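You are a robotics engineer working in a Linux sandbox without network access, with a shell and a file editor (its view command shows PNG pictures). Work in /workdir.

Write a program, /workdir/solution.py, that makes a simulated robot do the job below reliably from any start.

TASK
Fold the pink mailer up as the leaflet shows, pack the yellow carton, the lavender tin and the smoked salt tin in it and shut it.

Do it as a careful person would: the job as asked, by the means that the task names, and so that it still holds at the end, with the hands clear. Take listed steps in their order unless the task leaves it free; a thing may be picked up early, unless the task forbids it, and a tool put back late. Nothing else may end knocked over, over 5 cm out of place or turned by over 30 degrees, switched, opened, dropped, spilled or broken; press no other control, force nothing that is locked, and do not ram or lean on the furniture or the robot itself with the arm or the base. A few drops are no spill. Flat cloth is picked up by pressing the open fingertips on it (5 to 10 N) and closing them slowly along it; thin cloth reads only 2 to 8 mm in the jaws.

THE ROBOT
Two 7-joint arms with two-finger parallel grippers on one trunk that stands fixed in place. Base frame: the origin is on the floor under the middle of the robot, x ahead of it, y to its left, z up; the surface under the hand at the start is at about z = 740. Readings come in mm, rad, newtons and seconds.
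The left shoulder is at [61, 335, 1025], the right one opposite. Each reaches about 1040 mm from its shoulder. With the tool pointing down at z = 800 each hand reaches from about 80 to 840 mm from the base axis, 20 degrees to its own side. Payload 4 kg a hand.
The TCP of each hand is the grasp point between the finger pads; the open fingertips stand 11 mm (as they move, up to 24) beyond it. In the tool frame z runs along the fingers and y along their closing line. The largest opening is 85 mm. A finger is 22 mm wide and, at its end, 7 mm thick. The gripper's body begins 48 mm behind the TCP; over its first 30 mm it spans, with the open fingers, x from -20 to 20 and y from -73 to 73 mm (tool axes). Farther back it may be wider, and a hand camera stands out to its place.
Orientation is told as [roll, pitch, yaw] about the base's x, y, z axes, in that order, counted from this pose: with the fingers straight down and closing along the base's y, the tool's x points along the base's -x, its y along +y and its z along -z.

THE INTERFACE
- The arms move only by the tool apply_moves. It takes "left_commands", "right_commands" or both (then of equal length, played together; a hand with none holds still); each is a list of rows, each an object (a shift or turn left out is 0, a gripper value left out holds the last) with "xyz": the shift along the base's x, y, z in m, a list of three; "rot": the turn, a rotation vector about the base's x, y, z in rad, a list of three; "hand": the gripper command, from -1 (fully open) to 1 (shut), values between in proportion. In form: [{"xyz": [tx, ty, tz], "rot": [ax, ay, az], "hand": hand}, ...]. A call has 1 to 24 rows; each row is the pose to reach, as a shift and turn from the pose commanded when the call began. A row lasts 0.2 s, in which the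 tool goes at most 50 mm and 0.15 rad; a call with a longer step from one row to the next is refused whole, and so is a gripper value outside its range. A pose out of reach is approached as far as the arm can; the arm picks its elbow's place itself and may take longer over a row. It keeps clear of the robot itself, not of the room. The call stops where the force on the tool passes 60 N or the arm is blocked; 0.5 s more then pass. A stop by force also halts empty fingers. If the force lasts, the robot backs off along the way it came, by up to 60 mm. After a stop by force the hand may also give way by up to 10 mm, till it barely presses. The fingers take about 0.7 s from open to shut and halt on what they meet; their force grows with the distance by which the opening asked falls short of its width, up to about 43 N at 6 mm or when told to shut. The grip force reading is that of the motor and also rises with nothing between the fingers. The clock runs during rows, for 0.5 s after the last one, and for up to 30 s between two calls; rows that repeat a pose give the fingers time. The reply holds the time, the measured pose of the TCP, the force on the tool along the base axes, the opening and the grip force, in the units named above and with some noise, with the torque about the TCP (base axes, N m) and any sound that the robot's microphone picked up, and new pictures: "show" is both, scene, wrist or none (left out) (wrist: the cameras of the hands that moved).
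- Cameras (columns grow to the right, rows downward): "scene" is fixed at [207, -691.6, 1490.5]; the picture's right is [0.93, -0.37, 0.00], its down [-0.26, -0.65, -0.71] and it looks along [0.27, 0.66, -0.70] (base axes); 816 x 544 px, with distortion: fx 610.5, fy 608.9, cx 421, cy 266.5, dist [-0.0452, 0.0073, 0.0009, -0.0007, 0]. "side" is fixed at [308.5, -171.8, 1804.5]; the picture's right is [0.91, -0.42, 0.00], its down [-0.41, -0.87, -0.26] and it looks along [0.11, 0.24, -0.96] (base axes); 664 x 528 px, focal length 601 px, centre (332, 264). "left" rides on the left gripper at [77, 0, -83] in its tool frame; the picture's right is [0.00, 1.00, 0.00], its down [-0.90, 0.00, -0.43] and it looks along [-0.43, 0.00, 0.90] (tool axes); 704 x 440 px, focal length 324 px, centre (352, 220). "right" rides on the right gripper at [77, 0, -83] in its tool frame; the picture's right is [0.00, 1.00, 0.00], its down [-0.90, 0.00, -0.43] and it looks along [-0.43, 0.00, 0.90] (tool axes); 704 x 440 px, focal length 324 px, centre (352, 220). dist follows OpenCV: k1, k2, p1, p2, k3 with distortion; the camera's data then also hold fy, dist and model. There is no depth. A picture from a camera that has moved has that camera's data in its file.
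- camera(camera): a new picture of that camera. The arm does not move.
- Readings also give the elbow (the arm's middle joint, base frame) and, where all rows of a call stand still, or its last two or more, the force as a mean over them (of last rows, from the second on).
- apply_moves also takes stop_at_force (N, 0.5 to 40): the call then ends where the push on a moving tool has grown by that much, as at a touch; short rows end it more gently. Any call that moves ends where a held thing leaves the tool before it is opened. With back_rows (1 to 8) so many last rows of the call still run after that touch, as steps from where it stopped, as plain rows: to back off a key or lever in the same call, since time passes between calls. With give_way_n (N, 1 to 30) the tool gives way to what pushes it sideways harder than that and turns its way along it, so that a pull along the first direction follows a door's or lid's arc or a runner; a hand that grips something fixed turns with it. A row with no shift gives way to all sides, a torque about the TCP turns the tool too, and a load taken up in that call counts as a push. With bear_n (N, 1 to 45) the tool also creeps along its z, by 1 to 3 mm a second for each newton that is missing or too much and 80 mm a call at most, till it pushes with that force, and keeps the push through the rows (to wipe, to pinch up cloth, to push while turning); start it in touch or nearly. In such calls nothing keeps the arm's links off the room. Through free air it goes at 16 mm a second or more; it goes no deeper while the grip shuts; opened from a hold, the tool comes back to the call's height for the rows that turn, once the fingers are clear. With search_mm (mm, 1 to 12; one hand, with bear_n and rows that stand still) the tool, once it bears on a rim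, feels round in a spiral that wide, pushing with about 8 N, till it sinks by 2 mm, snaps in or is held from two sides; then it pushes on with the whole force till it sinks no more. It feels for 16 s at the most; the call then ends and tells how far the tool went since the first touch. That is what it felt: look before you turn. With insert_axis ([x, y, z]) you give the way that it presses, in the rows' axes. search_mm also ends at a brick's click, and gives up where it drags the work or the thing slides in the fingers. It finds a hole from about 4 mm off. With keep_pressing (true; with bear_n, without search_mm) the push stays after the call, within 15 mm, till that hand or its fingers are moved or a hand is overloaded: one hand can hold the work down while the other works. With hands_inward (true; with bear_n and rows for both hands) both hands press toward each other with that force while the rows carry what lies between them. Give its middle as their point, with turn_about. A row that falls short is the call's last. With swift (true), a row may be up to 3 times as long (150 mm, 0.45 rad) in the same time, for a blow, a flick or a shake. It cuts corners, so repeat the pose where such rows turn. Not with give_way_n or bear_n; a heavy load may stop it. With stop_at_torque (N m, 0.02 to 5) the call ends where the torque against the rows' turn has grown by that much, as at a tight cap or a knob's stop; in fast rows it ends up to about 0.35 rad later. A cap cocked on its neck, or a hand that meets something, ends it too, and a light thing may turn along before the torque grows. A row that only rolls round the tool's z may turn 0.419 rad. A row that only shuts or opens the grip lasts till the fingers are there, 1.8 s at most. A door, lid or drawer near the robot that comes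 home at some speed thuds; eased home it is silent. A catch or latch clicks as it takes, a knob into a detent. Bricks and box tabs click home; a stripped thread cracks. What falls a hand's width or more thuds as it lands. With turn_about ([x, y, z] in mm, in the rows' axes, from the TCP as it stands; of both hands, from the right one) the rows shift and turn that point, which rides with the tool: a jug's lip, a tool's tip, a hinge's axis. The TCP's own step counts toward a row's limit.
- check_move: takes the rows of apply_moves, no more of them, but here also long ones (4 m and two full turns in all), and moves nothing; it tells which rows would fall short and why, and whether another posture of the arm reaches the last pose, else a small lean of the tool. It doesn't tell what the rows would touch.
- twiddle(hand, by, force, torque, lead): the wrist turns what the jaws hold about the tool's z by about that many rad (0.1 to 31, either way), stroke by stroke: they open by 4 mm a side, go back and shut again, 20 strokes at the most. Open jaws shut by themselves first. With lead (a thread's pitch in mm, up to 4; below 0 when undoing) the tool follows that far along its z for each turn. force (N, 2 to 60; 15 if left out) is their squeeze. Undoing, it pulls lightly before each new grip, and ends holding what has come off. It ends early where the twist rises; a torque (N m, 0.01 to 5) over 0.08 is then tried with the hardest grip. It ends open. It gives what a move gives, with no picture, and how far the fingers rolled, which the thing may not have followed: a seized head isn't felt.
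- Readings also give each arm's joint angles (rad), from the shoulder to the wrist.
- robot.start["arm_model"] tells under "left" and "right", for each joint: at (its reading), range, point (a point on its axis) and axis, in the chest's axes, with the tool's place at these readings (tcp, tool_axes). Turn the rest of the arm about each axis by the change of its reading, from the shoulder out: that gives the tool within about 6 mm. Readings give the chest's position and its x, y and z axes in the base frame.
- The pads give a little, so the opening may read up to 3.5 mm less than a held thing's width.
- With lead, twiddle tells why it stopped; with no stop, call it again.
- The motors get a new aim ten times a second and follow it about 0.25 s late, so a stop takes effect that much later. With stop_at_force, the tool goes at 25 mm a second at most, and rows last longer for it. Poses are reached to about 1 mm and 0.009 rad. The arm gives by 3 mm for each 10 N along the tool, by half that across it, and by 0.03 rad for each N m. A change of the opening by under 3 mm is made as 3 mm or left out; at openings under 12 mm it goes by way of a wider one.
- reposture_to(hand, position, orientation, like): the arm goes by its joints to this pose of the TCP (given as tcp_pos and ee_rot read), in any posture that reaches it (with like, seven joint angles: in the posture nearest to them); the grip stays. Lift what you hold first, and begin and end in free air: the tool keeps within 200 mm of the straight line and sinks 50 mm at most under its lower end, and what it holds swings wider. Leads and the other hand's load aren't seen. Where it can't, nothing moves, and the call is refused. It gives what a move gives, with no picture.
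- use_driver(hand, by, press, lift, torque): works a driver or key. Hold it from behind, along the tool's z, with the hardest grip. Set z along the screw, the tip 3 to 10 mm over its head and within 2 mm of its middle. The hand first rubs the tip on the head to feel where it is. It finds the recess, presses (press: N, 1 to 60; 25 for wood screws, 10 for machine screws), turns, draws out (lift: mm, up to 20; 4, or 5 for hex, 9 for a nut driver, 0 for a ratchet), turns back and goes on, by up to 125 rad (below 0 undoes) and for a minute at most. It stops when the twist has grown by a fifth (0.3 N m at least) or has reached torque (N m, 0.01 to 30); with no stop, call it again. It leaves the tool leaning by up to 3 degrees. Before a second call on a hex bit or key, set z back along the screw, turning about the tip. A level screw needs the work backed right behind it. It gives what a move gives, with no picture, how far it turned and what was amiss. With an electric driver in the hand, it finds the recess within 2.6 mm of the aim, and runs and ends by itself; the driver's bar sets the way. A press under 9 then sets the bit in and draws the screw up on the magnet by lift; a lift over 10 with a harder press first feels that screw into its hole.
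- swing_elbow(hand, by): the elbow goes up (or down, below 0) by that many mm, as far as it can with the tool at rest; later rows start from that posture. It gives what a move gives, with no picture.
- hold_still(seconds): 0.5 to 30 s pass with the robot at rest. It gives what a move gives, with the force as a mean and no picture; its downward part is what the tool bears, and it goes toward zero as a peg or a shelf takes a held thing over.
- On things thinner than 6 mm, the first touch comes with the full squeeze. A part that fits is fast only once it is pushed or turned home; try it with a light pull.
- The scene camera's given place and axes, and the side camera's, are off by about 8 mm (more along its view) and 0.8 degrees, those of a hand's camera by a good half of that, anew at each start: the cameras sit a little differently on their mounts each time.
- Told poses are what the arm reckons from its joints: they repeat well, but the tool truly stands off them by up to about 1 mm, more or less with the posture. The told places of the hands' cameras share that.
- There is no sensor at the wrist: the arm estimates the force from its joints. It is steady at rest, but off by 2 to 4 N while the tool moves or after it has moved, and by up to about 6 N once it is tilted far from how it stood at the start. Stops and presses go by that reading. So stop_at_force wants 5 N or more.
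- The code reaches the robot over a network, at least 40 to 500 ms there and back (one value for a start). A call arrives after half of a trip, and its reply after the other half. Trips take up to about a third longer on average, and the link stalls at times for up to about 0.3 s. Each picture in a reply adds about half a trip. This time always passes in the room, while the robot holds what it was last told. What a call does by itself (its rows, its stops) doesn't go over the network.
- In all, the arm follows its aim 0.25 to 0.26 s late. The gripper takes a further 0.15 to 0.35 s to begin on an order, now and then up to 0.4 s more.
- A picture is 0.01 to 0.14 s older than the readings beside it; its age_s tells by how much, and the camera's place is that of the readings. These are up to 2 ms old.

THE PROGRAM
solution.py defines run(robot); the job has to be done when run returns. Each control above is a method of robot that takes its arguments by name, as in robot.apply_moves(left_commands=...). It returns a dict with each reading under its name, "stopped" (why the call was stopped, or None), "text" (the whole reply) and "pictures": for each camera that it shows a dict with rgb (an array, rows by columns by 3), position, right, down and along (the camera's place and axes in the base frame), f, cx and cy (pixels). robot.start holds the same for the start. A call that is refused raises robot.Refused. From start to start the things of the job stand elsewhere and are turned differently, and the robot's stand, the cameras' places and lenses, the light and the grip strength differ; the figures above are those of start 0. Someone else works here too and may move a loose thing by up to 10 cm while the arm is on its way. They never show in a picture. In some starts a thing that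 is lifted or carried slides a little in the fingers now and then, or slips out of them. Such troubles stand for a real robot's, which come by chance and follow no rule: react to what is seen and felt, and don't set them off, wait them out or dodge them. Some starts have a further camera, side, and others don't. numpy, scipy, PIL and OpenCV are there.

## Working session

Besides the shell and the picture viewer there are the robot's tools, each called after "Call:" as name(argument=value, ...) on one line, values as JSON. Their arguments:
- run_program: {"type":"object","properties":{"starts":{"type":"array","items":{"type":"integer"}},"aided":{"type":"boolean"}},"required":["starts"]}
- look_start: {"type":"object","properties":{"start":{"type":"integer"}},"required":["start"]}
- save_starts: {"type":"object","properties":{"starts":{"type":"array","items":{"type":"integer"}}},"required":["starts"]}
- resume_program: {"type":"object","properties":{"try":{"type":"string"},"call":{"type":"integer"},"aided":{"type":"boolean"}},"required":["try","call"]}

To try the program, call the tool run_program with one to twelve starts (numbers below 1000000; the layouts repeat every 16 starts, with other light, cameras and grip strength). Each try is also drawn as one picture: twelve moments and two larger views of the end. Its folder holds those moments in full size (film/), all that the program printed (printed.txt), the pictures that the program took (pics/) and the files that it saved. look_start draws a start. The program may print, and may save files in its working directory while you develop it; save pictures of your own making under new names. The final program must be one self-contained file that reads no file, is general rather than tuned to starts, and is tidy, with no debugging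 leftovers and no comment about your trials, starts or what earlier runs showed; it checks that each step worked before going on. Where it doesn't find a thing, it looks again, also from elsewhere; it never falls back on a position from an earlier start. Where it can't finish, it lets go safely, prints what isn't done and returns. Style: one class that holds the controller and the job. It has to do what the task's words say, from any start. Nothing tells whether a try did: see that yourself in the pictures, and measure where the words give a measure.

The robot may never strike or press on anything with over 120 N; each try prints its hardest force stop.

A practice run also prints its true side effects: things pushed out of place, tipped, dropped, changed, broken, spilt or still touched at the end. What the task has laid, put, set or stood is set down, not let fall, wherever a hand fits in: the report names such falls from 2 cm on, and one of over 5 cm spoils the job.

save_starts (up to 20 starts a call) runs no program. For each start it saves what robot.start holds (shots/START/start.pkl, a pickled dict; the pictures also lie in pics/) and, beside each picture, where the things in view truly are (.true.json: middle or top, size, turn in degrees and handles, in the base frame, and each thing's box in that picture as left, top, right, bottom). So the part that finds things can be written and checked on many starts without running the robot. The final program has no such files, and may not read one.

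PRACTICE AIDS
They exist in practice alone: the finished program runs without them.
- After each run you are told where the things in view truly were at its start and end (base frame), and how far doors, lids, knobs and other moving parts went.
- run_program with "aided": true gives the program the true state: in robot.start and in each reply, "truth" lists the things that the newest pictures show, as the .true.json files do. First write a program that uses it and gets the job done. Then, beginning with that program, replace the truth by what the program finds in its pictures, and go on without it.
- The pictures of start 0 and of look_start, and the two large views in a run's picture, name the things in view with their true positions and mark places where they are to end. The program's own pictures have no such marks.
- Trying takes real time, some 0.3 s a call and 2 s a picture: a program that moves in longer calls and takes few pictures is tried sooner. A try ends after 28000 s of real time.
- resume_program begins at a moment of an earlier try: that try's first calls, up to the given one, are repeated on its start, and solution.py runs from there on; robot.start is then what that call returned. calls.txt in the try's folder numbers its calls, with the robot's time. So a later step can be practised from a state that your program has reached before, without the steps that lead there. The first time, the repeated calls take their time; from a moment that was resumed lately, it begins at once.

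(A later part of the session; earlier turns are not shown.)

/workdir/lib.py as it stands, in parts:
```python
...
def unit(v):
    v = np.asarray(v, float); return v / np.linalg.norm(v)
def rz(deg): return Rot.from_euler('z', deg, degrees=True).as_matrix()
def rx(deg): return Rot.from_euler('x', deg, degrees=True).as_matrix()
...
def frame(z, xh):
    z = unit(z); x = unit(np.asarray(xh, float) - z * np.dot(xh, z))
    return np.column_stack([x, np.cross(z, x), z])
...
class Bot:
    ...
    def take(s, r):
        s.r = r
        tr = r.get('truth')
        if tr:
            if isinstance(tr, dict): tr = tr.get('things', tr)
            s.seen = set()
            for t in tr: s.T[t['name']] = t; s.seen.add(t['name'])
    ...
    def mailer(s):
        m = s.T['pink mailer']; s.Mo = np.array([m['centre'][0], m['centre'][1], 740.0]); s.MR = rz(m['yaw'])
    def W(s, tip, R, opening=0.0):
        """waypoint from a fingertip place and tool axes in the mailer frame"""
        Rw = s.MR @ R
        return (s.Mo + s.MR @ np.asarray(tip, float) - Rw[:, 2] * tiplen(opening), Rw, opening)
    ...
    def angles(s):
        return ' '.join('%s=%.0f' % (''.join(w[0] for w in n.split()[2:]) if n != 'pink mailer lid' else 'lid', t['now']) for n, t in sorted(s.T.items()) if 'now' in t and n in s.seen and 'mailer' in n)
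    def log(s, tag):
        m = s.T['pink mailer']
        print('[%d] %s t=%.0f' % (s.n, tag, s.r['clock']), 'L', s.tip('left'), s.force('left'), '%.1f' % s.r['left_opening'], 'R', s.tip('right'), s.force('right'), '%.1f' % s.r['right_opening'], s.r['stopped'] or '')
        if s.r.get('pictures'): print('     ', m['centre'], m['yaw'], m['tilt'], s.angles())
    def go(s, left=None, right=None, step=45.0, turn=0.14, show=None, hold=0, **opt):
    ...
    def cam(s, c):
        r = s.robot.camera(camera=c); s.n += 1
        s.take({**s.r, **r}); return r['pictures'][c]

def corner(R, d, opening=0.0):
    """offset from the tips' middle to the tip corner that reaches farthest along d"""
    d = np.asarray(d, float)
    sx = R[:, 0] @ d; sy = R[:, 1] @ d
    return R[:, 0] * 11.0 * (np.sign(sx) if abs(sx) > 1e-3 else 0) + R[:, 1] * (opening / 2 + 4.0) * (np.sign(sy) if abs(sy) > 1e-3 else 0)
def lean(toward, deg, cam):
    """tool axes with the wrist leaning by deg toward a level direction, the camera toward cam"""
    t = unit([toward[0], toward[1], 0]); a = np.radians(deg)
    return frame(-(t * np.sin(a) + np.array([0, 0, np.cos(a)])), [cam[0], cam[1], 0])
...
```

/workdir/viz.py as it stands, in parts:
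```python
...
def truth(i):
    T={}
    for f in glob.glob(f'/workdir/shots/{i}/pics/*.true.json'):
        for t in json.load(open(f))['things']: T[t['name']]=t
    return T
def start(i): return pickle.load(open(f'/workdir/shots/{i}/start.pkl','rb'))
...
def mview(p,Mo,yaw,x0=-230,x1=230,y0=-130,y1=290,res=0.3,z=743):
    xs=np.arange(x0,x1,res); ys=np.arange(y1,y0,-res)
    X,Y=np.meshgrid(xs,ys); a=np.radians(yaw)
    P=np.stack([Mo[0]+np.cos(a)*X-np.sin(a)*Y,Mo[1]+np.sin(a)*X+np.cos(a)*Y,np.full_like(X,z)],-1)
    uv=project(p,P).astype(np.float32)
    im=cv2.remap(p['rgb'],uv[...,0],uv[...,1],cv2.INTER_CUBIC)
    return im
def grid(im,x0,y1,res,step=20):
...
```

```bash
cd /workdir && python3 -c "
from viz import *
import numpy as np
np.set_printoptions(precision=2,suppress=True,linewidth=200)
s=start(15)
m=s['arm_model']
for h in ('left','right'):
    for k,v in m[h].items(): print(h,k,np.array(v).tolist())
for i in range(16):
    s=start(i); print(i,np.array(s['left_joint angles']),np.array(s['right_joint angles']), s['chest position'], np.array(s['arm_model']['left']['point'][1]))
"
```

```text
left at [-0.03124, 0.59202, -0.73915, 1.3165, 0.39375, 1.37864, 2.4459]
left range [[-3.05433, 3.05433], [-2.19911, 2.19911], [-3.05433, 3.05433], [0.03491, 2.53073], [-3.05433, 3.05433], [-2.04204, 2.04204], [-3.05433, 3.05433]]
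left point [[60.0, 330.0, -128.4], [59.8, 335.4, 0.0], [177.0, 345.4, 174.6], [290.9, 344.2, 351.5], [444.6, 208.4, 314.3], [524.4, 141.6, 294.1], [524.5, 141.5, 126.6]]
left axis [[0.0, 0.0, -1.0], [-0.0312, 0.9995, 0.0], [0.5578, 0.0174, 0.8298], [0.5357, 0.7561, -0.3759], [0.7539, -0.6288, -0.1904], [0.6406, 0.7679, 0.0008], [0.001, 0.0002, -1.0]]
left slides [False, False, False, False, False, False, False]
left tcp [524.6, 141.6, -15.4]
left tool_axes [[-1.0, -0.0003, -0.001], [-0.0003, 1.0, 0.0002], [0.001, 0.0002, -1.0]]
right at [-0.51889, 0.57945, -1.20306, 1.49924, 0.54053, 1.43431, 2.44137]
right range [[-3.05433, 3.05433], [-2.19911, 2.19911], [-3.05433, 3.05433], [0.03491, 2.53073], [-3.05433, 3.05433], [-2.04204, 2.04204], [-3.05433, 3.05433]]
right point [[60.0, -330.0, -128.4], [57.3, -334.7, 0.0], [154.2, -397.3, 176.0], [251.1, -450.0, 355.3], [405.5, -312.1, 330.2], [485.4, -244.2, 315.7], [485.1, -243.9, 148.2]]
right axis [[0.0, 0.0, 1.0], [0.4959, 0.8684, 0.0], [-0.4755, 0.2715, -0.8368], [-0.4998, 0.6994, 0.511], [-0.7561, -0.6401, 0.1364], [-0.6459, 0.7634, 0.0014], [0.0013, -0.0008, 1.0]]
right slides [False, False, False, False, False, False, False]
right tcp [484.9, -243.8, 6.2]
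right tool_axes [[-1.0, -0.002, 0.0013], [-0.002, 1.0, 0.0008], [-0.0013, 0.0008, -1.0]]
0 [ 0.09  0.32 -0.52  1.45  0.16  1.42  2.52] [ 0.49  0.51  1.09  1.41 -0.45  1.48 -2.55] [-0.0, 0.0, 1024.8] [ 60.5 335.3   0. ]
1 [ 0.09  0.32 -0.53  1.45  0.16  1.41  2.52] [-0.61  0.62 -1.35  1.5   0.61  1.5   2.4 ] [0.0, -0.0, 1025.0] [ 60.5 335.4   0. ]
2 [-0.72  0.44 -1.23  1.5   0.41  1.49  2.64] [ 0.6   0.29 -0.18  1.51  0.06  1.35  2.35] [0.0, 0.1, 1024.9] [ 56.4 334.    0. ]
3 [-0.23  0.45 -0.78  1.36  0.31  1.46  2.61] [-0.55  0.57 -1.13  1.45  0.52  1.44  2.57] [0.1, 0.0, 1024.7] [ 58.8 335.2   0. ]
4 [-0.17  0.37 -0.52  1.54  0.19  1.28  2.77] [ 0.18  0.36 -0.49  1.37  0.17  1.45  2.48] [0.1, 0.0, 1024.6] [ 59.1 335.3   0. ]
5 [-0.11  0.53 -0.76  1.32  0.36  1.43  2.52] [-0.57  0.58 -1.22  1.56  0.56  1.39  2.44] [0.0, -0.1, 1024.6] [ 59.4 335.3   0. ]
6 [ 0.8   0.34  1.22  1.59 -0.32  1.44 -2.7 ] [ 0.17  0.6  -0.47  1.28  0.27  1.32  2.5 ] [-0.1, 0.0, 1024.6] [ 63.9 333.7   0. ]
7 [-0.08  0.58 -0.73  1.42  0.4   1.28  2.46] [-0.55  0.56 -1.12  1.41  0.5   1.48  2.59] [-0.1, -0.0, 1024.7] [ 59.5 335.4   0. ]
8 [ 0.21  0.62 -0.5   1.19  0.28  1.4   2.47] [-0.67  0.68 -1.21  1.42  0.64  1.47  2.62] [0.0, -0.0, 1024.7] [ 61.1 335.3   0. ]
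9 [-0.05  0.34 -0.37  1.42  0.12  1.41  2.82] [-0.27  0.55 -0.93  1.42  0.44  1.38  2.47] [0.1, -0.0, 1024.8] [ 59.7 335.4   0. ]
10 [-0.15  0.58 -0.79  1.46  0.42  1.28  2.46] [-0.42  0.58 -1.04  1.56  0.51  1.3   2.45] [-0.1, 0.1, 1024.9] [ 59.2 335.3   0. ]
11 [ 0.55  0.54  0.89  1.5  -0.43  1.3  -2.77] [ 0.21  0.42 -0.52  1.43  0.21  1.35  2.41] [-0.1, -0.2, 1024.9] [ 62.8 334.6   0. ]
12 [ 0.13  0.59 -0.58  1.19  0.31  1.44  2.48] [-0.65  0.55 -1.33  1.44  0.53  1.56  2.49] [-0.1, 0.1, 1024.8] [ 60.7 335.3   0. ]
13 [ 0.19  0.28  0.57  1.61 -0.15  1.3  -2.73] [ 0.36  0.48 -0.37  1.44  0.18  1.25  2.39] [-0.0, 0.1, 1025.0] [ 61.  335.3   0. ]
14 [ 0.46  0.53  0.9   1.46 -0.41  1.35 -2.68] [ 0.05  0.58 -0.6   1.35  0.33  1.3   2.48] [0.1, 0.1, 1024.7] [ 62.4 334.8   0. ]
15 [-0.03  0.59 -0.74  1.32  0.39  1.38  2.44] [-0.52  0.58 -1.2   1.5   0.54  1.44  2.44] [-0.1, -0.1, 1024.8] [ 59.8 335.4   0. ]
```

```bash
cd /workdir
cat > e.py <<'EOF'
def run(robot):
    b = Bot(robot); b.mailer()
    RL = lean([-1, 0], 30, [0, -1]); RR = lean([1, 0], 0, [0, -1])
    cl = corner(RL, [0, 0, -1]); cr = RR[:, 0] * -11
    X = 35
    b.go(left=b.W([-20, 30, 40] - cl, RL), right=b.W([X, -124, 60] - cr, RR), hold=1)
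    b.go(left=b.W([-20, 30, -17] - cl, RL), right=b.W([X, -124, -1] - cr, RR), step=15, hold=1); b.log('down')
    def arc(a, r, dz=0): return b.W(np.array([X, -54 - r * np.cos(np.radians(a)), dz + r * np.sin(np.radians(a))]) - cr, RR)
    b.go(left=b.W([-20, 25, -17] - cl, RL), right=arc(0, 47, -1), step=4, hold=1); b.log('in')
    b.go(right=[arc(a, 47) for a in (4, 8, 12, 16)], step=4, show='wrist'); b.log('arc 16')
    b.go(right=[arc(a, 47) for a in (20, 24, 28)], step=4, show='wrist'); b.log('arc 28')
    b.go(right=[arc(a, 47) for a in (32, 36, 40)], step=4, show='wrist'); b.log('arc 40')
    b.go(right=[arc(40, 75), arc(0, 70, 1)], step=15, show='wrist'); b.log('free')
    b.go(right=arc(0, 47, 1), step=5); b.log('in2')
    b.go(right=[b.W(np.array([X, -54 - y, z]) - cr, RR) for y, z in ((44, 10), (39, 20), (32, 28), (20, 34), (0, 36))], step=6, show='wrist'); b.log('90')
    b.go(right=[b.W(np.array([X, -54 - y, z]) - cr, RR) for y, z in ((-20, 36), (-34, 35))], step=6, show='wrist'); b.log('135')
    b.take({**b.r, **robot.hold_still(seconds=3)}); b.n += 1
    b.go(right=[b.W(np.array([X, -54 - y, z]) - cr, RR) for y, z in ((0, 45), (35, 50), (35, 100))], step=20, show='wrist'); b.log('free')
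    b.go(left=b.W([-20, 30, 120] - cl, RL), show='wrist'); b.log('up')
EOF
cat lib.py e.py > solution.py
```

```text
(no output)
```

Call:
run_program(starts=[15], aided=true)

```text
start 15: the program ran to its end; ended at 30 s after 13 calls; force stops 0; side effects: none; picture: runs/013_start15/film.png
truly, at the start (base frame, mm): pink mailer middle [440.0, 183.0, 741.0], turned -78.0 degrees; yellow carton middle [488.0, -304.0, 755.0], turned 7.0 degrees; pink mailer inside top [444.0, 184.0, 743.0], turned -78.0 degrees; lavender tin middle [468.0, -146.0, 756.0], turned 7.0 degrees; smoked salt tin middle [478.0, -225.0, 756.0], turned 7.0 degrees; pink mailer right back ear middle [544.0, 94.0, 741.0], turned to 0.0 degrees (shut 90.0, open 0.0); pink mailer back wall middle [523.0, 201.0, 741.0], turned to -0.0 degrees (shut 90.0, open 0.0); pink mailer right outer wall middle [465.0, 67.0, 741.0], turned to -0.0 degrees (shut 90.0, open 0.0); pink mailer right lid wing middle [625.0, 121.0, 741.0], turned to 0.0 degrees (shut 90.0, open 0.0); orange prep tray middle [478.0, -227.0, 745.0], turned 7.0 degrees; pink mailer lid middle [604.0, 218.0, 741.0], turned to -0.0 degrees (shut 90.0, open 0.0); pink mailer right wall top middle [472.0, 34.0, 741.0], turned to 0.0 degrees (shut 90.0, open 0.0); pink mailer right inner wall middle [479.0, 1.0, 741.0], turned to 0.0 degrees (shut 90.0, open 0.0); pink mailer right front ear middle [381.0, 60.0, 741.0], turned to -0.0 degrees (shut 90.0, open 0.0); pink mailer left back ear middle [499.0, 307.0, 741.0], turned to 0.0 degrees (shut 90.0, open 0.0); pink mailer front wall middle [358.0, 166.0, 741.0], turned to 0.0 degrees (shut 90.0, open 0.0)
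truly, at the end (base frame, mm): pink mailer middle [440.0, 183.0, 742.0], turned -77.0 degrees; yellow carton middle [488.0, -304.0, 755.0], turned 7.0 degrees; pink mailer inside top [444.0, 184.0, 743.0], turned -77.0 degrees; lavender tin middle [468.0, -146.0, 756.0], turned 7.0 degrees; smoked salt tin middle [478.0, -225.0, 756.0], turned 7.0 degrees; pink mailer front wall middle [380.0, 169.0, 771.0], turned to 75.3 degrees (shut 90.0, open 0.0); pink mailer right front ear middle [405.0, 63.0, 770.0], turned to -0.0 degrees (shut 90.0, open 0.0); pink mailer back wall middle [522.0, 202.0, 742.0], turned to 0.0 degrees (shut 90.0, open 0.0); pink mailer left front ear middle [356.0, 275.0, 770.0], turned to 0.0 degrees (shut 90.0, open 0.0); pink mailer left outer wall middle [413.0, 299.0, 742.0], turned to 0.0 degrees (shut 90.0, open 0.0); pink mailer left back ear middle [496.0, 308.0, 742.0], turned to 0.0 degrees (shut 90.0, open 0.0); pink mailer right outer wall middle [467.0, 67.0, 742.0], turned to 0.0 degrees (shut 90.0, open 0.0); pink mailer left wall top middle [405.0, 332.0, 742.0], turned to -0.0 degrees (shut 90.0, open 0.0); pink mailer right wall top middle [475.0, 34.0, 742.0], turned to -0.0 degrees (shut 90.0, open 0.0); pink mailer lid middle [603.0, 221.0, 742.0], turned to -0.0 degrees (shut 90.0, open 0.0); pink mailer right back ear middle [546.0, 96.0, 742.0], turned to 0.0 degrees (shut 90.0, open 0.0)
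truly, parts that move: pink mailer right back ear turns from 90 (shut) to 0 (open) degrees: 0 at the start, 0 to 0 on the way, 0 at the end; pink mailer back wall turns from 90 (shut) to 0 (open) degrees: -0 at the start, -0 to -0 on the way, 0 at the end; pink mailer right outer wall turns from 90 (shut) to 0 (open) degrees: -0 at the start, -0 to -0 on the way, 0 at the end; pink mailer right lid wing turns from 90 (shut) to 0 (open) degrees: 0 at the start, 0 to 0 on the way, 0 at the end; pink mailer lid turns from 90 (shut) to 0 (open) degrees: -0 at the start, -0 to -0 on the way, -0 at the end; pink mailer right wall top turns from 90 (shut) to 0 (open) degrees: 0 at the start, 0 to 0 on the way, -0 at the end; pink mailer right inner wall turns from 90 (shut) to 0 (open) degrees: 0 at the start, 0 to 0 on the way, 0 at the end; pink mailer right front ear turns from 90 (shut) to 0 (open) degrees: -0 at the start, -0 to -0 on the way, -0 at the end
[2] down t=5 L [-15.7  30.2   3.1] [-4.2 -6.1 43.6] 0.0 R [  35.  -136.    -0.2] [-0.7 -0.6  0.9] 0.0 
[3] in t=7 L [-15.7  30.3   3.2] [-4.2  1.  42.2] 0.0 R [  34.6 -126.5   -0.2] [  3.8 -21.4   7.3] 0.0 
[4] arc 16 t=9 L [-15.3  32.    3.2] [-3.6  2.8 41.8] 0.0 R [  36.5 -123.3    9.4] [  1.4 -18.3  -0.3] 0.0 
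      [442.0, 183.0, 741.0] -77.0 0 bw=0 fw=9 lbe=0 lfe=0 llw=-0 low=0 lwt=-0 lid=-0 rbe=0 rfe=0 row=0
[5] arc 28 t=10 L [-15.4  32.2   3.2] [-3.5  3.2 41.6] 0.0 R [  36.5 -120.8   18.9] [  4.5 -18.7   0. ] 0.0 
      [442.0, 183.0, 741.0] -77.0 0 bw=0 fw=18 lbe=0 lfe=0 llw=-0 low=0 lwt=-0 lid=-0 rbe=0 rfe=0 row=0
[6] arc 40 t=12 L [-15.4  32.4   3.2] [-3.5  3.8 41.3] 0.0 R [  36.2 -116.    30.1] [  5.1 -21.9   5.8] 0.0 
      [443.0, 183.0, 741.0] -77.0 0 bw=0 fw=29 lbe=0 lfe=0 llw=-0 low=0 lwt=-0 lid=-0 rbe=0 rfe=0 row=0
[7] free t=14 L [-15.3  32.4   3.2] [-3.5  3.2 42. ] 0.0 R [  35.2 -135.5    1.5] [-0.5 -1.3 -0.3] 0.0 
      [443.0, 183.0, 741.0] -77.0 0 bw=0 fw=10 lbe=0 lfe=0 llw=-0 low=0 lwt=-0 lid=-0 rbe=0 rfe=0 row=0
[8] in2 t=16 L [-15.3  32.4   3.2] [-3.6  3.7 41.4] 0.0 R [  35.2 -122.9    0.1] [  2.  -15.1   2.1] 0.0 
[9] 90 t=19 L [-15.6  32.6   3.3] [-3.4  3.4 41.7] 0.0 R [ 34.8 -67.6  36.1] [ 0.9 -3.1  1.1] 0.0 
      [443.0, 183.0, 741.0] -77.0 0 bw=0 fw=87 lbe=0 lfe=0 low=0 lwt=-0 lid=-0 rbe=0 rfe=-0 row=0 rwt=-0
[10] 135 t=22 L [-15.6  32.6   3.3] [-3.4  3.4 41.8] 0.0 R [ 34.6 -33.7  35.1] [-0.6 -4.1 -0.4] 0.0 
      [443.0, 183.0, 741.0] -77.0 0 bw=0 fw=132 lbe=0 lfe=0 low=0 lwt=-0 lid=-0 rbe=0 rfe=-0 row=0 rwt=-0
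[12] free t=28 L [-15.5  32.6   3.3] [-3.6  3.4 41.9] 0.0 R [  35.3 -100.7  100.9] [-0.6  0.9 -2. ] 0.0 
      [443.0, 183.0, 741.0] -77.0 0 bw=0 fw=75 lbe=0 lfe=0 llw=-0 low=0 lwt=-0 lid=-0 rbe=0 rfe=-0 row=0
[13] up t=29 L [-16.8  29.5 121.7] [-0.1  1.3 -1.9] 0.0 R [  35.5 -100.3  100.3] [-0.1  0.8 -1.1] 0.0 
      [440.0, 183.0, 742.0] -77.0 0 bw=0 fw=75 lbe=0 lfe=0 low=0 lwt=-0 lid=-0 rbe=0 rfe=-0 row=0 rwt=-0
```

```bash
cd /workdir
python3 -c "
from viz import *
ims=[]
for i in (7,15):
    T=truth(i); m=T['pink mailer']; s=start(i)
    im=mview(s['pictures']['left'],m['centre'],m['yaw'],x0=-150,x1=150,y0=80,y1=290,res=0.4)
    ims.append(grid(im,-150,290,0.4))
cv2.imwrite('v/p.png',np.vstack(ims)[...,::-1])
"
```

```text
(no output)
```

View /workdir/v/p.png

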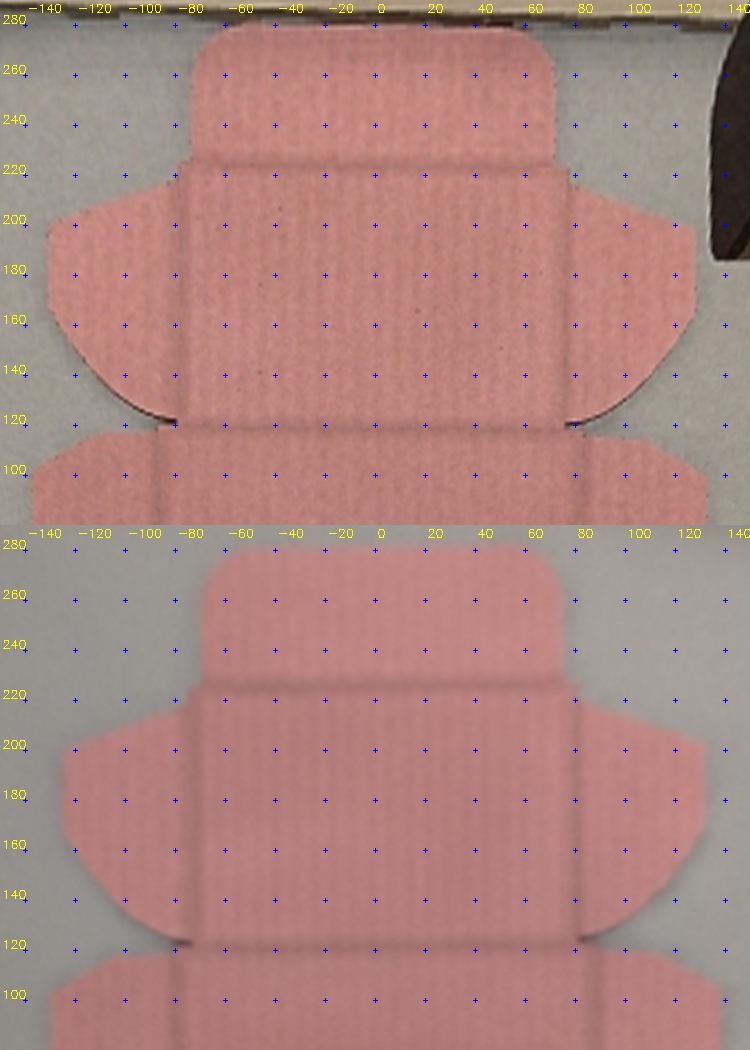

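```bash
cd /workdir && cat >> lib.py <<'EOF'
def swing(P, H, axis, deg):
    H = np.asarray(H, float)
    return H + Rot.from_rotvec(unit(axis) * np.radians(deg)).apply(np.asarray(P, float) - H)
def wait(b, t):
    b.take({**b.r, **b.robot.hold_still(seconds=t)}); b.n += 1
def joints(b):
    print('     q', np.round(b.r['left_joint angles'], 2).tolist(), np.round(b.r['right_joint angles'], 2).tolist())
def look(b, tag, c='scene'):
    b.cam(c); m = b.T['pink mailer']; print('[%d] %s' % (b.n, tag), m['centre'], m['yaw'], m['tilt'], b.angles())
EOF
cat > e.py <<'EOF'
def run(robot):
    b = Bot(robot); b.mailer()
    RL = lean([-1, 0], 30, [0, -1]); cl = corner(RL, [0, 0, -1])
    # pinch the front wall and move the blank
    RP = lean([1, 0], 0, [-1, 0])
    b.go(left=b.W([-120, 30, 160], RL), right=b.W([30, -62, 100], RP, 45), hold=1)
    b.go(right=b.W([30, -58, 32], RP, 45), step=25)
    b.go(right=b.W([30, -55, 30], RP, 0), hold=3); b.log('pinch'); joints(b)
    b.Mo = np.array([365.0, 230, 740]); b.MR = rz(-90)
    b.go(right=b.W([30, -55, 31], RP, 0), step=15, turn=0.05, hold=1); b.log('moved')
    b.go(right=b.W([30, -60, 32], RP, 45), hold=2)
    b.go(right=b.W([30, -60, 100], RP, 45), show='both'); b.log('let go')
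    b.mailer()
    # back wall by the wing
    n = unit([16, 50.5, 0]); P = np.array([108, 210 - 16 * 30.5 / 50.5, 0])
    RR = frame(-unit([np.sin(np.radians(15)) * n[1], -np.sin(np.radians(15)) * n[0], np.cos(np.radians(15))]), -n)
    cr = corner(RR, [-n[0] * .3, -n[1] * .3, -1])
    b.go(left=b.W([10, 10, 70] - cl, RL), right=b.W(P + n * 12 + [0, 0, 100] - cr, RR))
    b.go(left=b.W([10, 10, -12] - cl, RL), right=b.W(P + n * 12 + [0, 0, -1] - cr, RR), step=20, hold=1); b.log('down'); joints(b)
    def arc(a, pre): return b.W(swing(P - n * pre + [0, 0, -1], [0, 54, 1.5], [1, 0, 0], a) - cr, RR)
    b.go(right=arc(0, 6), step=5, hold=1); b.log('in')
    for a0 in (0, 15, 30, 45):
        b.go(right=[arc(a, 6) for a in (a0 + 3, a0 + 6, a0 + 9, a0 + 12, a0 + 15)], show='scene'); b.log('arc %d' % (a0 + 15))
    b.go(right=[arc(60, -15), b.W([190, 170, 170], RR)], step=20, show='both'); b.log('free')
EOF
cat lib.py e.py > solution.py
```

```text
(no output)
```

Call:
resume_program(try="013_start15", call=13, aided=true)

```text
start 15: the program ran to its end; ended at 59 s after 14 calls; force stops 0; side effects: gift box is still touched; picture: runs/014_start15/film.png
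truly, at the start (base frame, mm): pink mailer middle [440.0, 183.0, 741.0], turned -78.0 degrees; yellow carton middle [488.0, -304.0, 755.0], turned 7.0 degrees; pink mailer inside top [444.0, 184.0, 743.0], turned -78.0 degrees; lavender tin middle [468.0, -146.0, 756.0], turned 7.0 degrees; smoked salt tin middle [478.0, -225.0, 756.0], turned 7.0 degrees; pink mailer right back ear middle [544.0, 94.0, 741.0], turned to 0.0 degrees (shut 90.0, open 0.0); pink mailer back wall middle [523.0, 201.0, 741.0], turned to -0.0 degrees (shut 90.0, open 0.0); pink mailer right outer wall middle [465.0, 67.0, 741.0], turned to -0.0 degrees (shut 90.0, open 0.0); pink mailer right lid wing middle [625.0, 121.0, 741.0], turned to 0.0 degrees (shut 90.0, open 0.0); orange prep tray middle [478.0, -227.0, 745.0], turned 7.0 degrees; pink mailer lid middle [604.0, 218.0, 741.0], turned to -0.0 degrees (shut 90.0, open 0.0); pink mailer right wall top middle [472.0, 34.0, 741.0], turned to 0.0 degrees (shut 90.0, open 0.0); pink mailer right inner wall middle [479.0, 1.0, 741.0], turned to 0.0 degrees (shut 90.0, open 0.0); pink mailer right front ear middle [381.0, 60.0, 741.0], turned to -0.0 degrees (shut 90.0, open 0.0); pink mailer left back ear middle [499.0, 307.0, 741.0], turned to 0.0 degrees (shut 90.0, open 0.0); pink mailer front wall middle [358.0, 166.0, 741.0], turned to 0.0 degrees (shut 90.0, open 0.0)
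truly, at the end (base frame, mm): pink mailer middle [364.0, 230.0, 741.0], turned -90.0 degrees; yellow carton middle [488.0, -304.0, 755.0], turned 7.0 degrees; pink mailer inside top [368.0, 230.0, 743.0], turned -90.0 degrees; lavender tin middle [468.0, -146.0, 756.0], turned 7.0 degrees; smoked salt tin middle [478.0, -225.0, 756.0], turned 7.0 degrees; pink mailer front wall middle [302.0, 231.0, 771.0], turned to 75.3 degrees (shut 90.0, open 0.0); pink mailer back wall middle [448.0, 230.0, 742.0], turned to 1.0 degrees (shut 90.0, open 0.0); pink mailer right outer wall middle [363.0, 111.0, 742.0], turned to 0.0 degrees (shut 90.0, open 0.0); pink mailer left outer wall middle [364.0, 349.0, 742.0], turned to 0.1 degrees (shut 90.0, open 0.0); pink mailer right front ear middle [301.0, 122.0, 770.0], turned to -0.0 degrees (shut 90.0, open 0.0); pink mailer right back ear middle [446.0, 121.0, 742.0], turned to 0.1 degrees (shut 90.0, open 0.0); pink mailer left front ear middle [303.0, 339.0, 770.0], turned to 0.0 degrees (shut 90.0, open 0.0); pink mailer left back ear middle [447.0, 338.0, 742.0], turned to 0.1 degrees (shut 90.0, open 0.0); pink mailer right wall top middle [362.0, 77.0, 742.0], turned to 0.0 degrees (shut 90.0, open 0.0); pink mailer left wall top middle [365.0, 383.0, 742.0], turned to 0.0 degrees (shut 90.0, open 0.0); pink mailer lid middle [531.0, 229.0, 742.0], turned to -1.4 degrees (shut 90.0, open 0.0)
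truly, parts that move: pink mailer right back ear turns from 90 (shut) to 0 (open) degrees: 0 at the start, 0 to 0.1 on the way, 0.1 at the end; pink mailer back wall turns from 90 (shut) to 0 (open) degrees: -0 at the start, -0 to 8.3 on the way, 1 at the end; pink mailer right outer wall turns from 90 (shut) to 0 (open) degrees: -0 at the start, -0 to -0 on the way, 0 at the end; pink mailer right lid wing turns from 90 (shut) to 0 (open) degrees: 0 at the start, -0.4 to 5.6 on the way, -0.4 at the end; pink mailer lid turns from 90 (shut) to 0 (open) degrees: -0 at the start, -1.4 to 7.8 on the way, -1.4 at the end; pink mailer right wall top turns from 90 (shut) to 0 (open) degrees: 0 at the start, 0 to 0 on the way, 0 at the end; pink mailer right inner wall turns from 90 (shut) to 0 (open) degrees: 0 at the start, 0 to 0 on the way, 0 at the end; pink mailer right front ear turns from 90 (shut) to 0 (open) degrees: -0 at the start, -0 to -0 on the way, -0 at the end
[3] pinch t=36 L [-119.4   30.8  160. ] [ 2.   1.2 -0.1] 0.0 R [ 29.2 -54.6  30.9] [-0.5  0.3  1.2] 2.9 
     q [-1.2, 0.79, -1.3, 1.98, 0.33, 0.82, 2.74] [0.7, 0.96, -0.52, 1.31, 0.51, 1.01, 0.49]
[4] moved t=38 L [-76.4  78.  160. ] [ 1.7  1.7 -0.1] 0.0 R [ 29.9 -55.3  30.8] [0.1 0.4 0.3] 2.9 
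[6] let go t=41 L [-76.3  78.  160. ] [ 1.6  1.6 -0.4] 0.0 R [ 29.9 -60.4 100.6] [-1.1  0.   0. ] 44.8 
      [364.0, 230.0, 742.0] -90.0 0 bw=0 fw=75 lbe=0 lfe=0 llw=0 low=0 lwt=0 rbe=0 rfe=-0 row=0 rwt=0
[8] down t=47 L [13.9 11.1  3.3] [-3.4 -0.4 38.4] 0.0 R [110.8 223.7   0.5] [-0.3 -2.8 -0.9] 0.0 
     q [-0.79, 0.98, -0.89, 2.27, 0.67, 0.27, 2.64] [0.31, 1.18, -0.78, 1.11, 0.73, 0.88, 1.78]
[9] in t=49 L [14.  11.1  3.3] [-3.4 -0.6 38.6] 0.0 R [107.9 211.9   0.7] [ 0.   6.7 -0.6] 0.0 
[10] arc 15 t=51 L [14.  11.1  3.3] [-3.4 -0.7 38.5] 0.0 R [107.9 206.7  36.8] [ 1.3  5.8 -2.1] 0.0 
      [363.0, 230.0, 741.0] -90.0 0 bw=8 fw=75 lbe=0 lfe=0 low=0 lid=8 rbe=0 rfe=-0 rlw=6 row=0 tf=-0
[11] arc 30 t=53 L [14.  11.1  3.3] [-3.5 -0.5 38.4] 0.0 R [105.5 188.8  70.3] [ 0.3 -0.6 -0.2] 0.0 
      [363.0, 230.0, 741.0] -90.0 0 bw=1 fw=75 lbe=0 lfe=0 low=0 lid=-1 rbe=0 rfe=-0 rlw=-0 row=0 rwt=0
[12] arc 45 t=55 L [14.  11.1  3.3] [-3.3 -0.4 38.5] 0.0 R [105.6 166.9  99.8] [ 0.6 -1.  -2.5] 0.0 
      [363.0, 230.0, 741.0] -90.0 0 bw=1 fw=75 lbe=0 lfe=0 low=0 lwt=0 rbe=0 rfe=-0 rlw=-0 row=0 rwt=0
[13] arc 60 t=56 L [14.  11.1  3.3] [-3.3 -0.5 38.3] 0.0 R [105.6 138.3 123.2] [ 0.8 -0.4 -2. ] 0.0 
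      [363.0, 230.0, 741.0] -90.0 0 bw=1 fw=75 lbe=0 lfe=0 low=0 lwt=0 rbe=0 rfe=-0 rlw=-0 row=0 rwt=0
[14] free t=59 L [14.1 11.1  3.3] [-3.6 -0.3 38.3] 0.0 R [189.6 169.8 169.9] [-0.1 -0.6 -1.7] 0.0 
      [364.0, 230.0, 741.0] -90.0 0 bw=1 fw=75 lbe=0 lfe=0 low=0 lwt=0 lid=-1 rbe=0 rfe=-0 row=0 rwt=0
```

```bash
cd /workdir && cat runs/014_start15/calls.txt | tr '\n' ';'
cat > e.py <<'EOF'
def run(robot):
    b = Bot(robot); b.Mo = np.array([365.0, 230, 740]); b.MR = rz(-90)
    RH = lean([-1, 0.35], 31, [0, 1]); ch = corner(RH, [0, 0, -1])
    RP = lean([1, 0], 0, [-1, 0])
    b.go(left=b.W([-120, 80, 120], lean([-1, 0], 30, [1, 0])))
    b.go(left=b.W([-45, 95, 50] - ch, RH))
    b.go(left=b.W([-45, 95, -14] - ch, RH), step=20, hold=1); b.log('down'); joints(b)
    def lift(a):
        hinge = swing([30, -54, 1.5], [0, 54, 1.5], [1, 0, 0], -a)
        R = rx(-a * 0.25)
        return b.W(hinge + R @ [0, 0, 29.0], R @ RP, 0)
    for a0 in (0, 25, 50):
        b.go(right=[lift(a0 + k) for k in (5, 10, 15, 20, 25)], show='scene' if a0 == 50 else None); b.log('lift %d' % (a0 + 25)); joints(b)
    b.go(right=[lift(a) for a in (65, 55, 45, 38)]); b.log('back')
    b.go(left=[b.W([-60, 100, 40] - ch, RH), b.W([-220, 120, 130] - ch, RH)], step=30)
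    b.go(right=[lift(a) for a in (30, 20, 10, 5, 0)], show='scene'); b.log('flat')
    b.go(right=b.W([30, -60, 32], RP, 45), hold=2)
    b.go(right=b.W([30, -60, 100], RP, 45), show='both'); b.log('let go')
EOF
cat lib.py e.py > solution.py
```

```text
1 3.2 s apply_moves;2 5.2 s apply_moves;3 7.3 s apply_moves;4 9.1 s apply_moves;5 10.5 s apply_moves;6 11.9 s apply_moves;7 14.0 s apply_moves;8 15.9 s apply_moves;9 19.3 s apply_moves;10 21.5 s apply_moves;11 25.4 s hold_still;12 27.7 s apply_moves;13 29.4 s apply_moves;14 32.8 s apply_moves;15 34.1 s apply_moves;16 35.7 s apply_moves;17 38.0 s apply_moves;18 39.4 s apply_moves;19 40.6 s apply_moves;20 44.5 s apply_moves;21 47.4 s apply_moves;22 49.1 s apply_moves;23 50.9 s apply_moves;24 52.8 s apply_moves;25 54.6 s apply_moves;26 56.5 s apply_moves;27 58.8 s apply_moves;
```

Call:
resume_program(try="014_start15", call=17, aided=true)

```text
start 15: the program ran to its end; ended at 61 s after 11 calls; force stops 0; side effects: none; picture: runs/015_start15/film.png
truly, at the start (base frame, mm): pink mailer middle [440.0, 183.0, 741.0], turned -78.0 degrees; yellow carton middle [488.0, -304.0, 755.0], turned 7.0 degrees; pink mailer inside top [444.0, 184.0, 743.0], turned -78.0 degrees; lavender tin middle [468.0, -146.0, 756.0], turned 7.0 degrees; smoked salt tin middle [478.0, -225.0, 756.0], turned 7.0 degrees; pink mailer right back ear middle [544.0, 94.0, 741.0], turned to 0.0 degrees (shut 90.0, open 0.0); pink mailer back wall middle [523.0, 201.0, 741.0], turned to -0.0 degrees (shut 90.0, open 0.0); pink mailer right outer wall middle [465.0, 67.0, 741.0], turned to -0.0 degrees (shut 90.0, open 0.0); pink mailer right lid wing middle [625.0, 121.0, 741.0], turned to 0.0 degrees (shut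 90.0, open 0.0); orange prep tray middle [478.0, -227.0, 745.0], turned 7.0 degrees; pink mailer lid middle [604.0, 218.0, 741.0], turned to -0.0 degrees (shut 90.0, open 0.0); pink mailer right wall top middle [472.0, 34.0, 741.0], turned to 0.0 degrees (shut 90.0, open 0.0); pink mailer right inner wall middle [479.0, 1.0, 741.0], turned to 0.0 degrees (shut 90.0, open 0.0); pink mailer right front ear middle [381.0, 60.0, 741.0], turned to -0.0 degrees (shut 90.0, open 0.0); pink mailer left back ear middle [499.0, 307.0, 741.0], turned to 0.0 degrees (shut 90.0, open 0.0); pink mailer front wall middle [358.0, 166.0, 741.0], turned to 0.0 degrees (shut 90.0, open 0.0)
truly, at the end (base frame, mm): pink mailer middle [367.0, 232.0, 744.0], turned -90.0 degrees; yellow carton middle [488.0, -304.0, 755.0], turned 7.0 degrees; pink mailer inside top [371.0, 232.0, 746.0], turned -90.0 degrees; lavender tin middle [468.0, -146.0, 756.0], turned 7.0 degrees; smoked salt tin middle [478.0, -225.0, 756.0], turned 7.0 degrees; pink mailer front wall middle [307.0, 232.0, 777.0], turned to 75.4 degrees (shut 90.0, open 0.0); pink mailer right front ear middle [307.0, 123.0, 776.0], turned to -0.0 degrees (shut 90.0, open 0.0); pink mailer right outer wall middle [367.0, 113.0, 745.0], turned to 0.7 degrees (shut 90.0, open 0.0); pink mailer left front ear middle [307.0, 340.0, 776.0], turned to 0.0 degrees (shut 90.0, open 0.0); pink mailer left lid wing middle [525.0, 331.0, 788.0], turned to 0.9 degrees (shut 90.0, open 0.0); pink mailer right wall top middle [367.0, 79.0, 745.0], turned to 0.0 degrees (shut 90.0, open 0.0); pink mailer back wall middle [449.0, 232.0, 754.0], turned to 26.7 degrees (shut 90.0, open 0.0); pink mailer left back ear middle [448.0, 340.0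, 753.0], turned to 0.4 degrees (shut 90.0, open 0.0); pink mailer left inner wall middle [367.0, 418.0, 746.0], turned to 0.0 degrees (shut 90.0, open 0.0); pink mailer right back ear middle [448.0, 123.0, 753.0], turned to 0.1 degrees (shut 90.0, open 0.0); pink mailer left outer wall middle [367.0, 351.0, 745.0], turned to 0.8 degrees (shut 90.0, open 0.0)
truly, parts that move: pink mailer right back ear turns from 90 (shut) to 0 (open) degrees: 0 at the start, 0 to 0.1 on the way, 0.1 at the end; pink mailer back wall turns from 90 (shut) to 0 (open) degrees: -0 at the start, -0 to 69.8 on the way, 26.7 at the end; pink mailer right outer wall turns from 90 (shut) to 0 (open) degrees: -0 at the start, -0 to 1.2 on the way, 0.7 at the end; pink mailer right lid wing turns from 90 (shut) to 0 (open) degrees: 0 at the start, 0 to 0 on the way, 0 at the end; pink mailer lid turns from 90 (shut) to 0 (open) degrees: -0 at the start, -0 to 0.5 on the way, 0.5 at the end; pink mailer right wall top turns from 90 (shut) to 0 (open) degrees: 0 at the start, 0 to 0 on the way, 0 at the end; pink mailer right inner wall turns from 90 (shut) to 0 (open) degrees: 0 at the start, 0 to 0 on the way, 0 at the end; pink mailer right front ear turns from 90 (shut) to 0 (open) degrees: -0 at the start, -0 to -0 on the way, -0 at the end
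[3] down t=46 L [-42.1  84.3   4.2] [-3.2 -5.9 33.5] 0.0 R [ 30.  -55.7  31.5] [-0.6 -1.7 -0.8] 2.9 
     q [-0.44, 0.87, -0.31, 1.82, -0.33, 0.79, 0.52] [0.91, 0.96, -0.45, 1.27, 0.44, 1.02, 0.14]
[4] lift 25 t=48 L [-42.   84.7   4.2] [-2.9 -5.5 33.8] 0.0 R [ 30.9 -43.9  75.3] [ 0.3 -5.3 -3.4] 3.2 
     q [-0.44, 0.87, -0.31, 1.82, -0.33, 0.79, 0.52] [0.82, 0.96, -0.53, 1.13, 0.35, 1.19, 0.28]
[5] lift 50 t=49 L [-42.1  85.1   4.4] [-2.5 -5.  33.5] 0.0 R [ 31.4 -14.1 113.7] [ 3.4 -5.8  3. ] 3.2 
     q [-0.44, 0.87, -0.31, 1.82, -0.33, 0.79, 0.52] [0.76, 1.03, -0.58, 0.88, 0.28, 1.44, 0.41]
[6] lift 75 t=51 L [-42.1  85.7   4.3] [-2.7 -4.2 33.9] 0.0 R [ 31.3  31.5 138.5] [ 3.5 -5.1  6.8] 3.2 
      [402.0, 229.0, 792.0] -89.0 70 bw=70 fw=41 lbe=0 lfe=0 liw=0 llw=1 low=2 lwt=0 lid=0 rfe=-0 row=0
     q [-0.44, 0.87, -0.31, 1.82, -0.33, 0.79, 0.52] [0.76, 1.18, -0.58, 0.45, 0.24, 1.76, 0.55]
[7] back t=53 L [-42.2  85.5   4.3] [-2.4 -4.  33.3] 0.0 R [ 31.4 -28.5  97.9] [ 2.2 -2.8  2.7] 2.9 
[9] flat t=57 L [-217.5  108.8  133.6] [ 0.7  1.6 -1.6] 0.0 R [ 28.6 -53.4  39.4] [ 3.3 -1.  14.4] 2.9 
      [367.0, 232.0, 742.0] -90.0 0 bw=27 fw=90 lbe=0 lfe=0 llw=1 low=1 rbe=0 rfe=-0 riw=0 row=1 rwt=0
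[11] let go t=60 L [-217.6  108.9  133.6] [ 0.8  1.1 -1.2] 0.0 R [ 29.6 -59.5  99.4] [-0.5 -0.6 -1.3] 44.8 
      [367.0, 232.0, 744.0] -90.0 3 bw=27 fw=75 lbe=0 lfe=0 liw=0 llw=1 low=1 rbe=0 rfe=-0 row=1 rwt=0
```

```bash
cd /workdir
cat > e.py <<'EOF'
def run(robot):
    b = Bot(robot); b.mailer()
    RH = lean([1, 0], 40, [0, -1]); ch = corner(RH, [0, 0, -1])
    RS = lean([1, 0], 0, [0, 1]); cs = np.array([0, -11.0, 0])
    def lid(a, out=0):
        r = np.radians(a)
        p = np.array([20, 54 + 218 * np.cos(r) + out, 1.5 + 218 * np.sin(r) - 20]) if a <= 90 else np.array([20, 54 + 199 * np.cos(r) + out, 1.5 + 199 * np.sin(r)])
        return b.W(p - cs, RS)
    b.go(left=b.W([-120, 270, 170], RS), right=b.W([140, 0, 100] - ch, RH))
    b.go(left=lid(22, 12), right=b.W([140, 0, 30] - ch, RH))
    b.go(right=b.W([140, 0, -14] - ch, RH), step=20, hold=1); b.log('down'); joints(b)
    b.go(left=[lid(a) for a in range(24, 61, 4)], show='scene'); b.log('60')
    b.go(left=[lid(a) for a in range(66, 127, 6)], show='scene'); b.log('126'); joints(b)
    b.go(left=[lid(a) for a in (132, 137, 141)], show='scene'); b.log('141'); joints(b)
    wait(b, 2.5)
    b.go(left=[lid(a) for a in range(130, 69, -10)] + [b.W([20, 130, 260], RS)], show='scene'); b.log('free')
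    # right ears
    RL = lean([-1, 0], 15, [0, -1]); cl = corner(RL, [0, 0, -1])
    RE = lean([1, 0], 45, [0, -1])
    b.go(left=[b.W([-60, 0, 260], lean([-1, 0], 10, [1, 0])), b.W([-10, 0, 200], RL)], right=[b.W([160, 0, 100], RE), b.W([160, -90, 100], RE)])
    b.go(left=b.W([-10, 0, 40] - cl, RL), right=b.W([115, -88, 60], RE))
    b.go(left=b.W([-10, 0, -12] - cl, RL), right=b.W([115, -88, 20], RE), step=20, hold=1); b.log('down'); joints(b)
    ears(b, 'right', 1)
def ears(b, h, sx):
    RE = lean([sx, 0], 45, [0, -1])
    for sy in (-1, 1):
        def at(a, r=33, z=20): return b.W([sx * (84.5 + r * np.cos(np.radians(a))), sy * (59 - r * np.sin(np.radians(a))), z], RE)
        if sy == 1:
            b.go(**{h: [b.W([sx * 150, 0, 70], RE), b.W([sx * 160, 90, 30], RE), b.W([sx * 115, 88, 20], RE)]})
        b.go(**{h: [at(a) for a in range(-30, 61, 10)]}, show='scene'); b.log('ear 60')
        b.go(**{h: [at(a) for a in range(70, 141, 10)]}, show='scene'); b.log('ear 140')
        wait(b, 2.0)
        b.go(**{h: [at(a) for a in (120, 100, 80, 60)] + [at(55, 55, 30)]}, show='scene'); b.log('ear free')
EOF
cat lib.py e.py > solution.py
```

```text
(no output)
```

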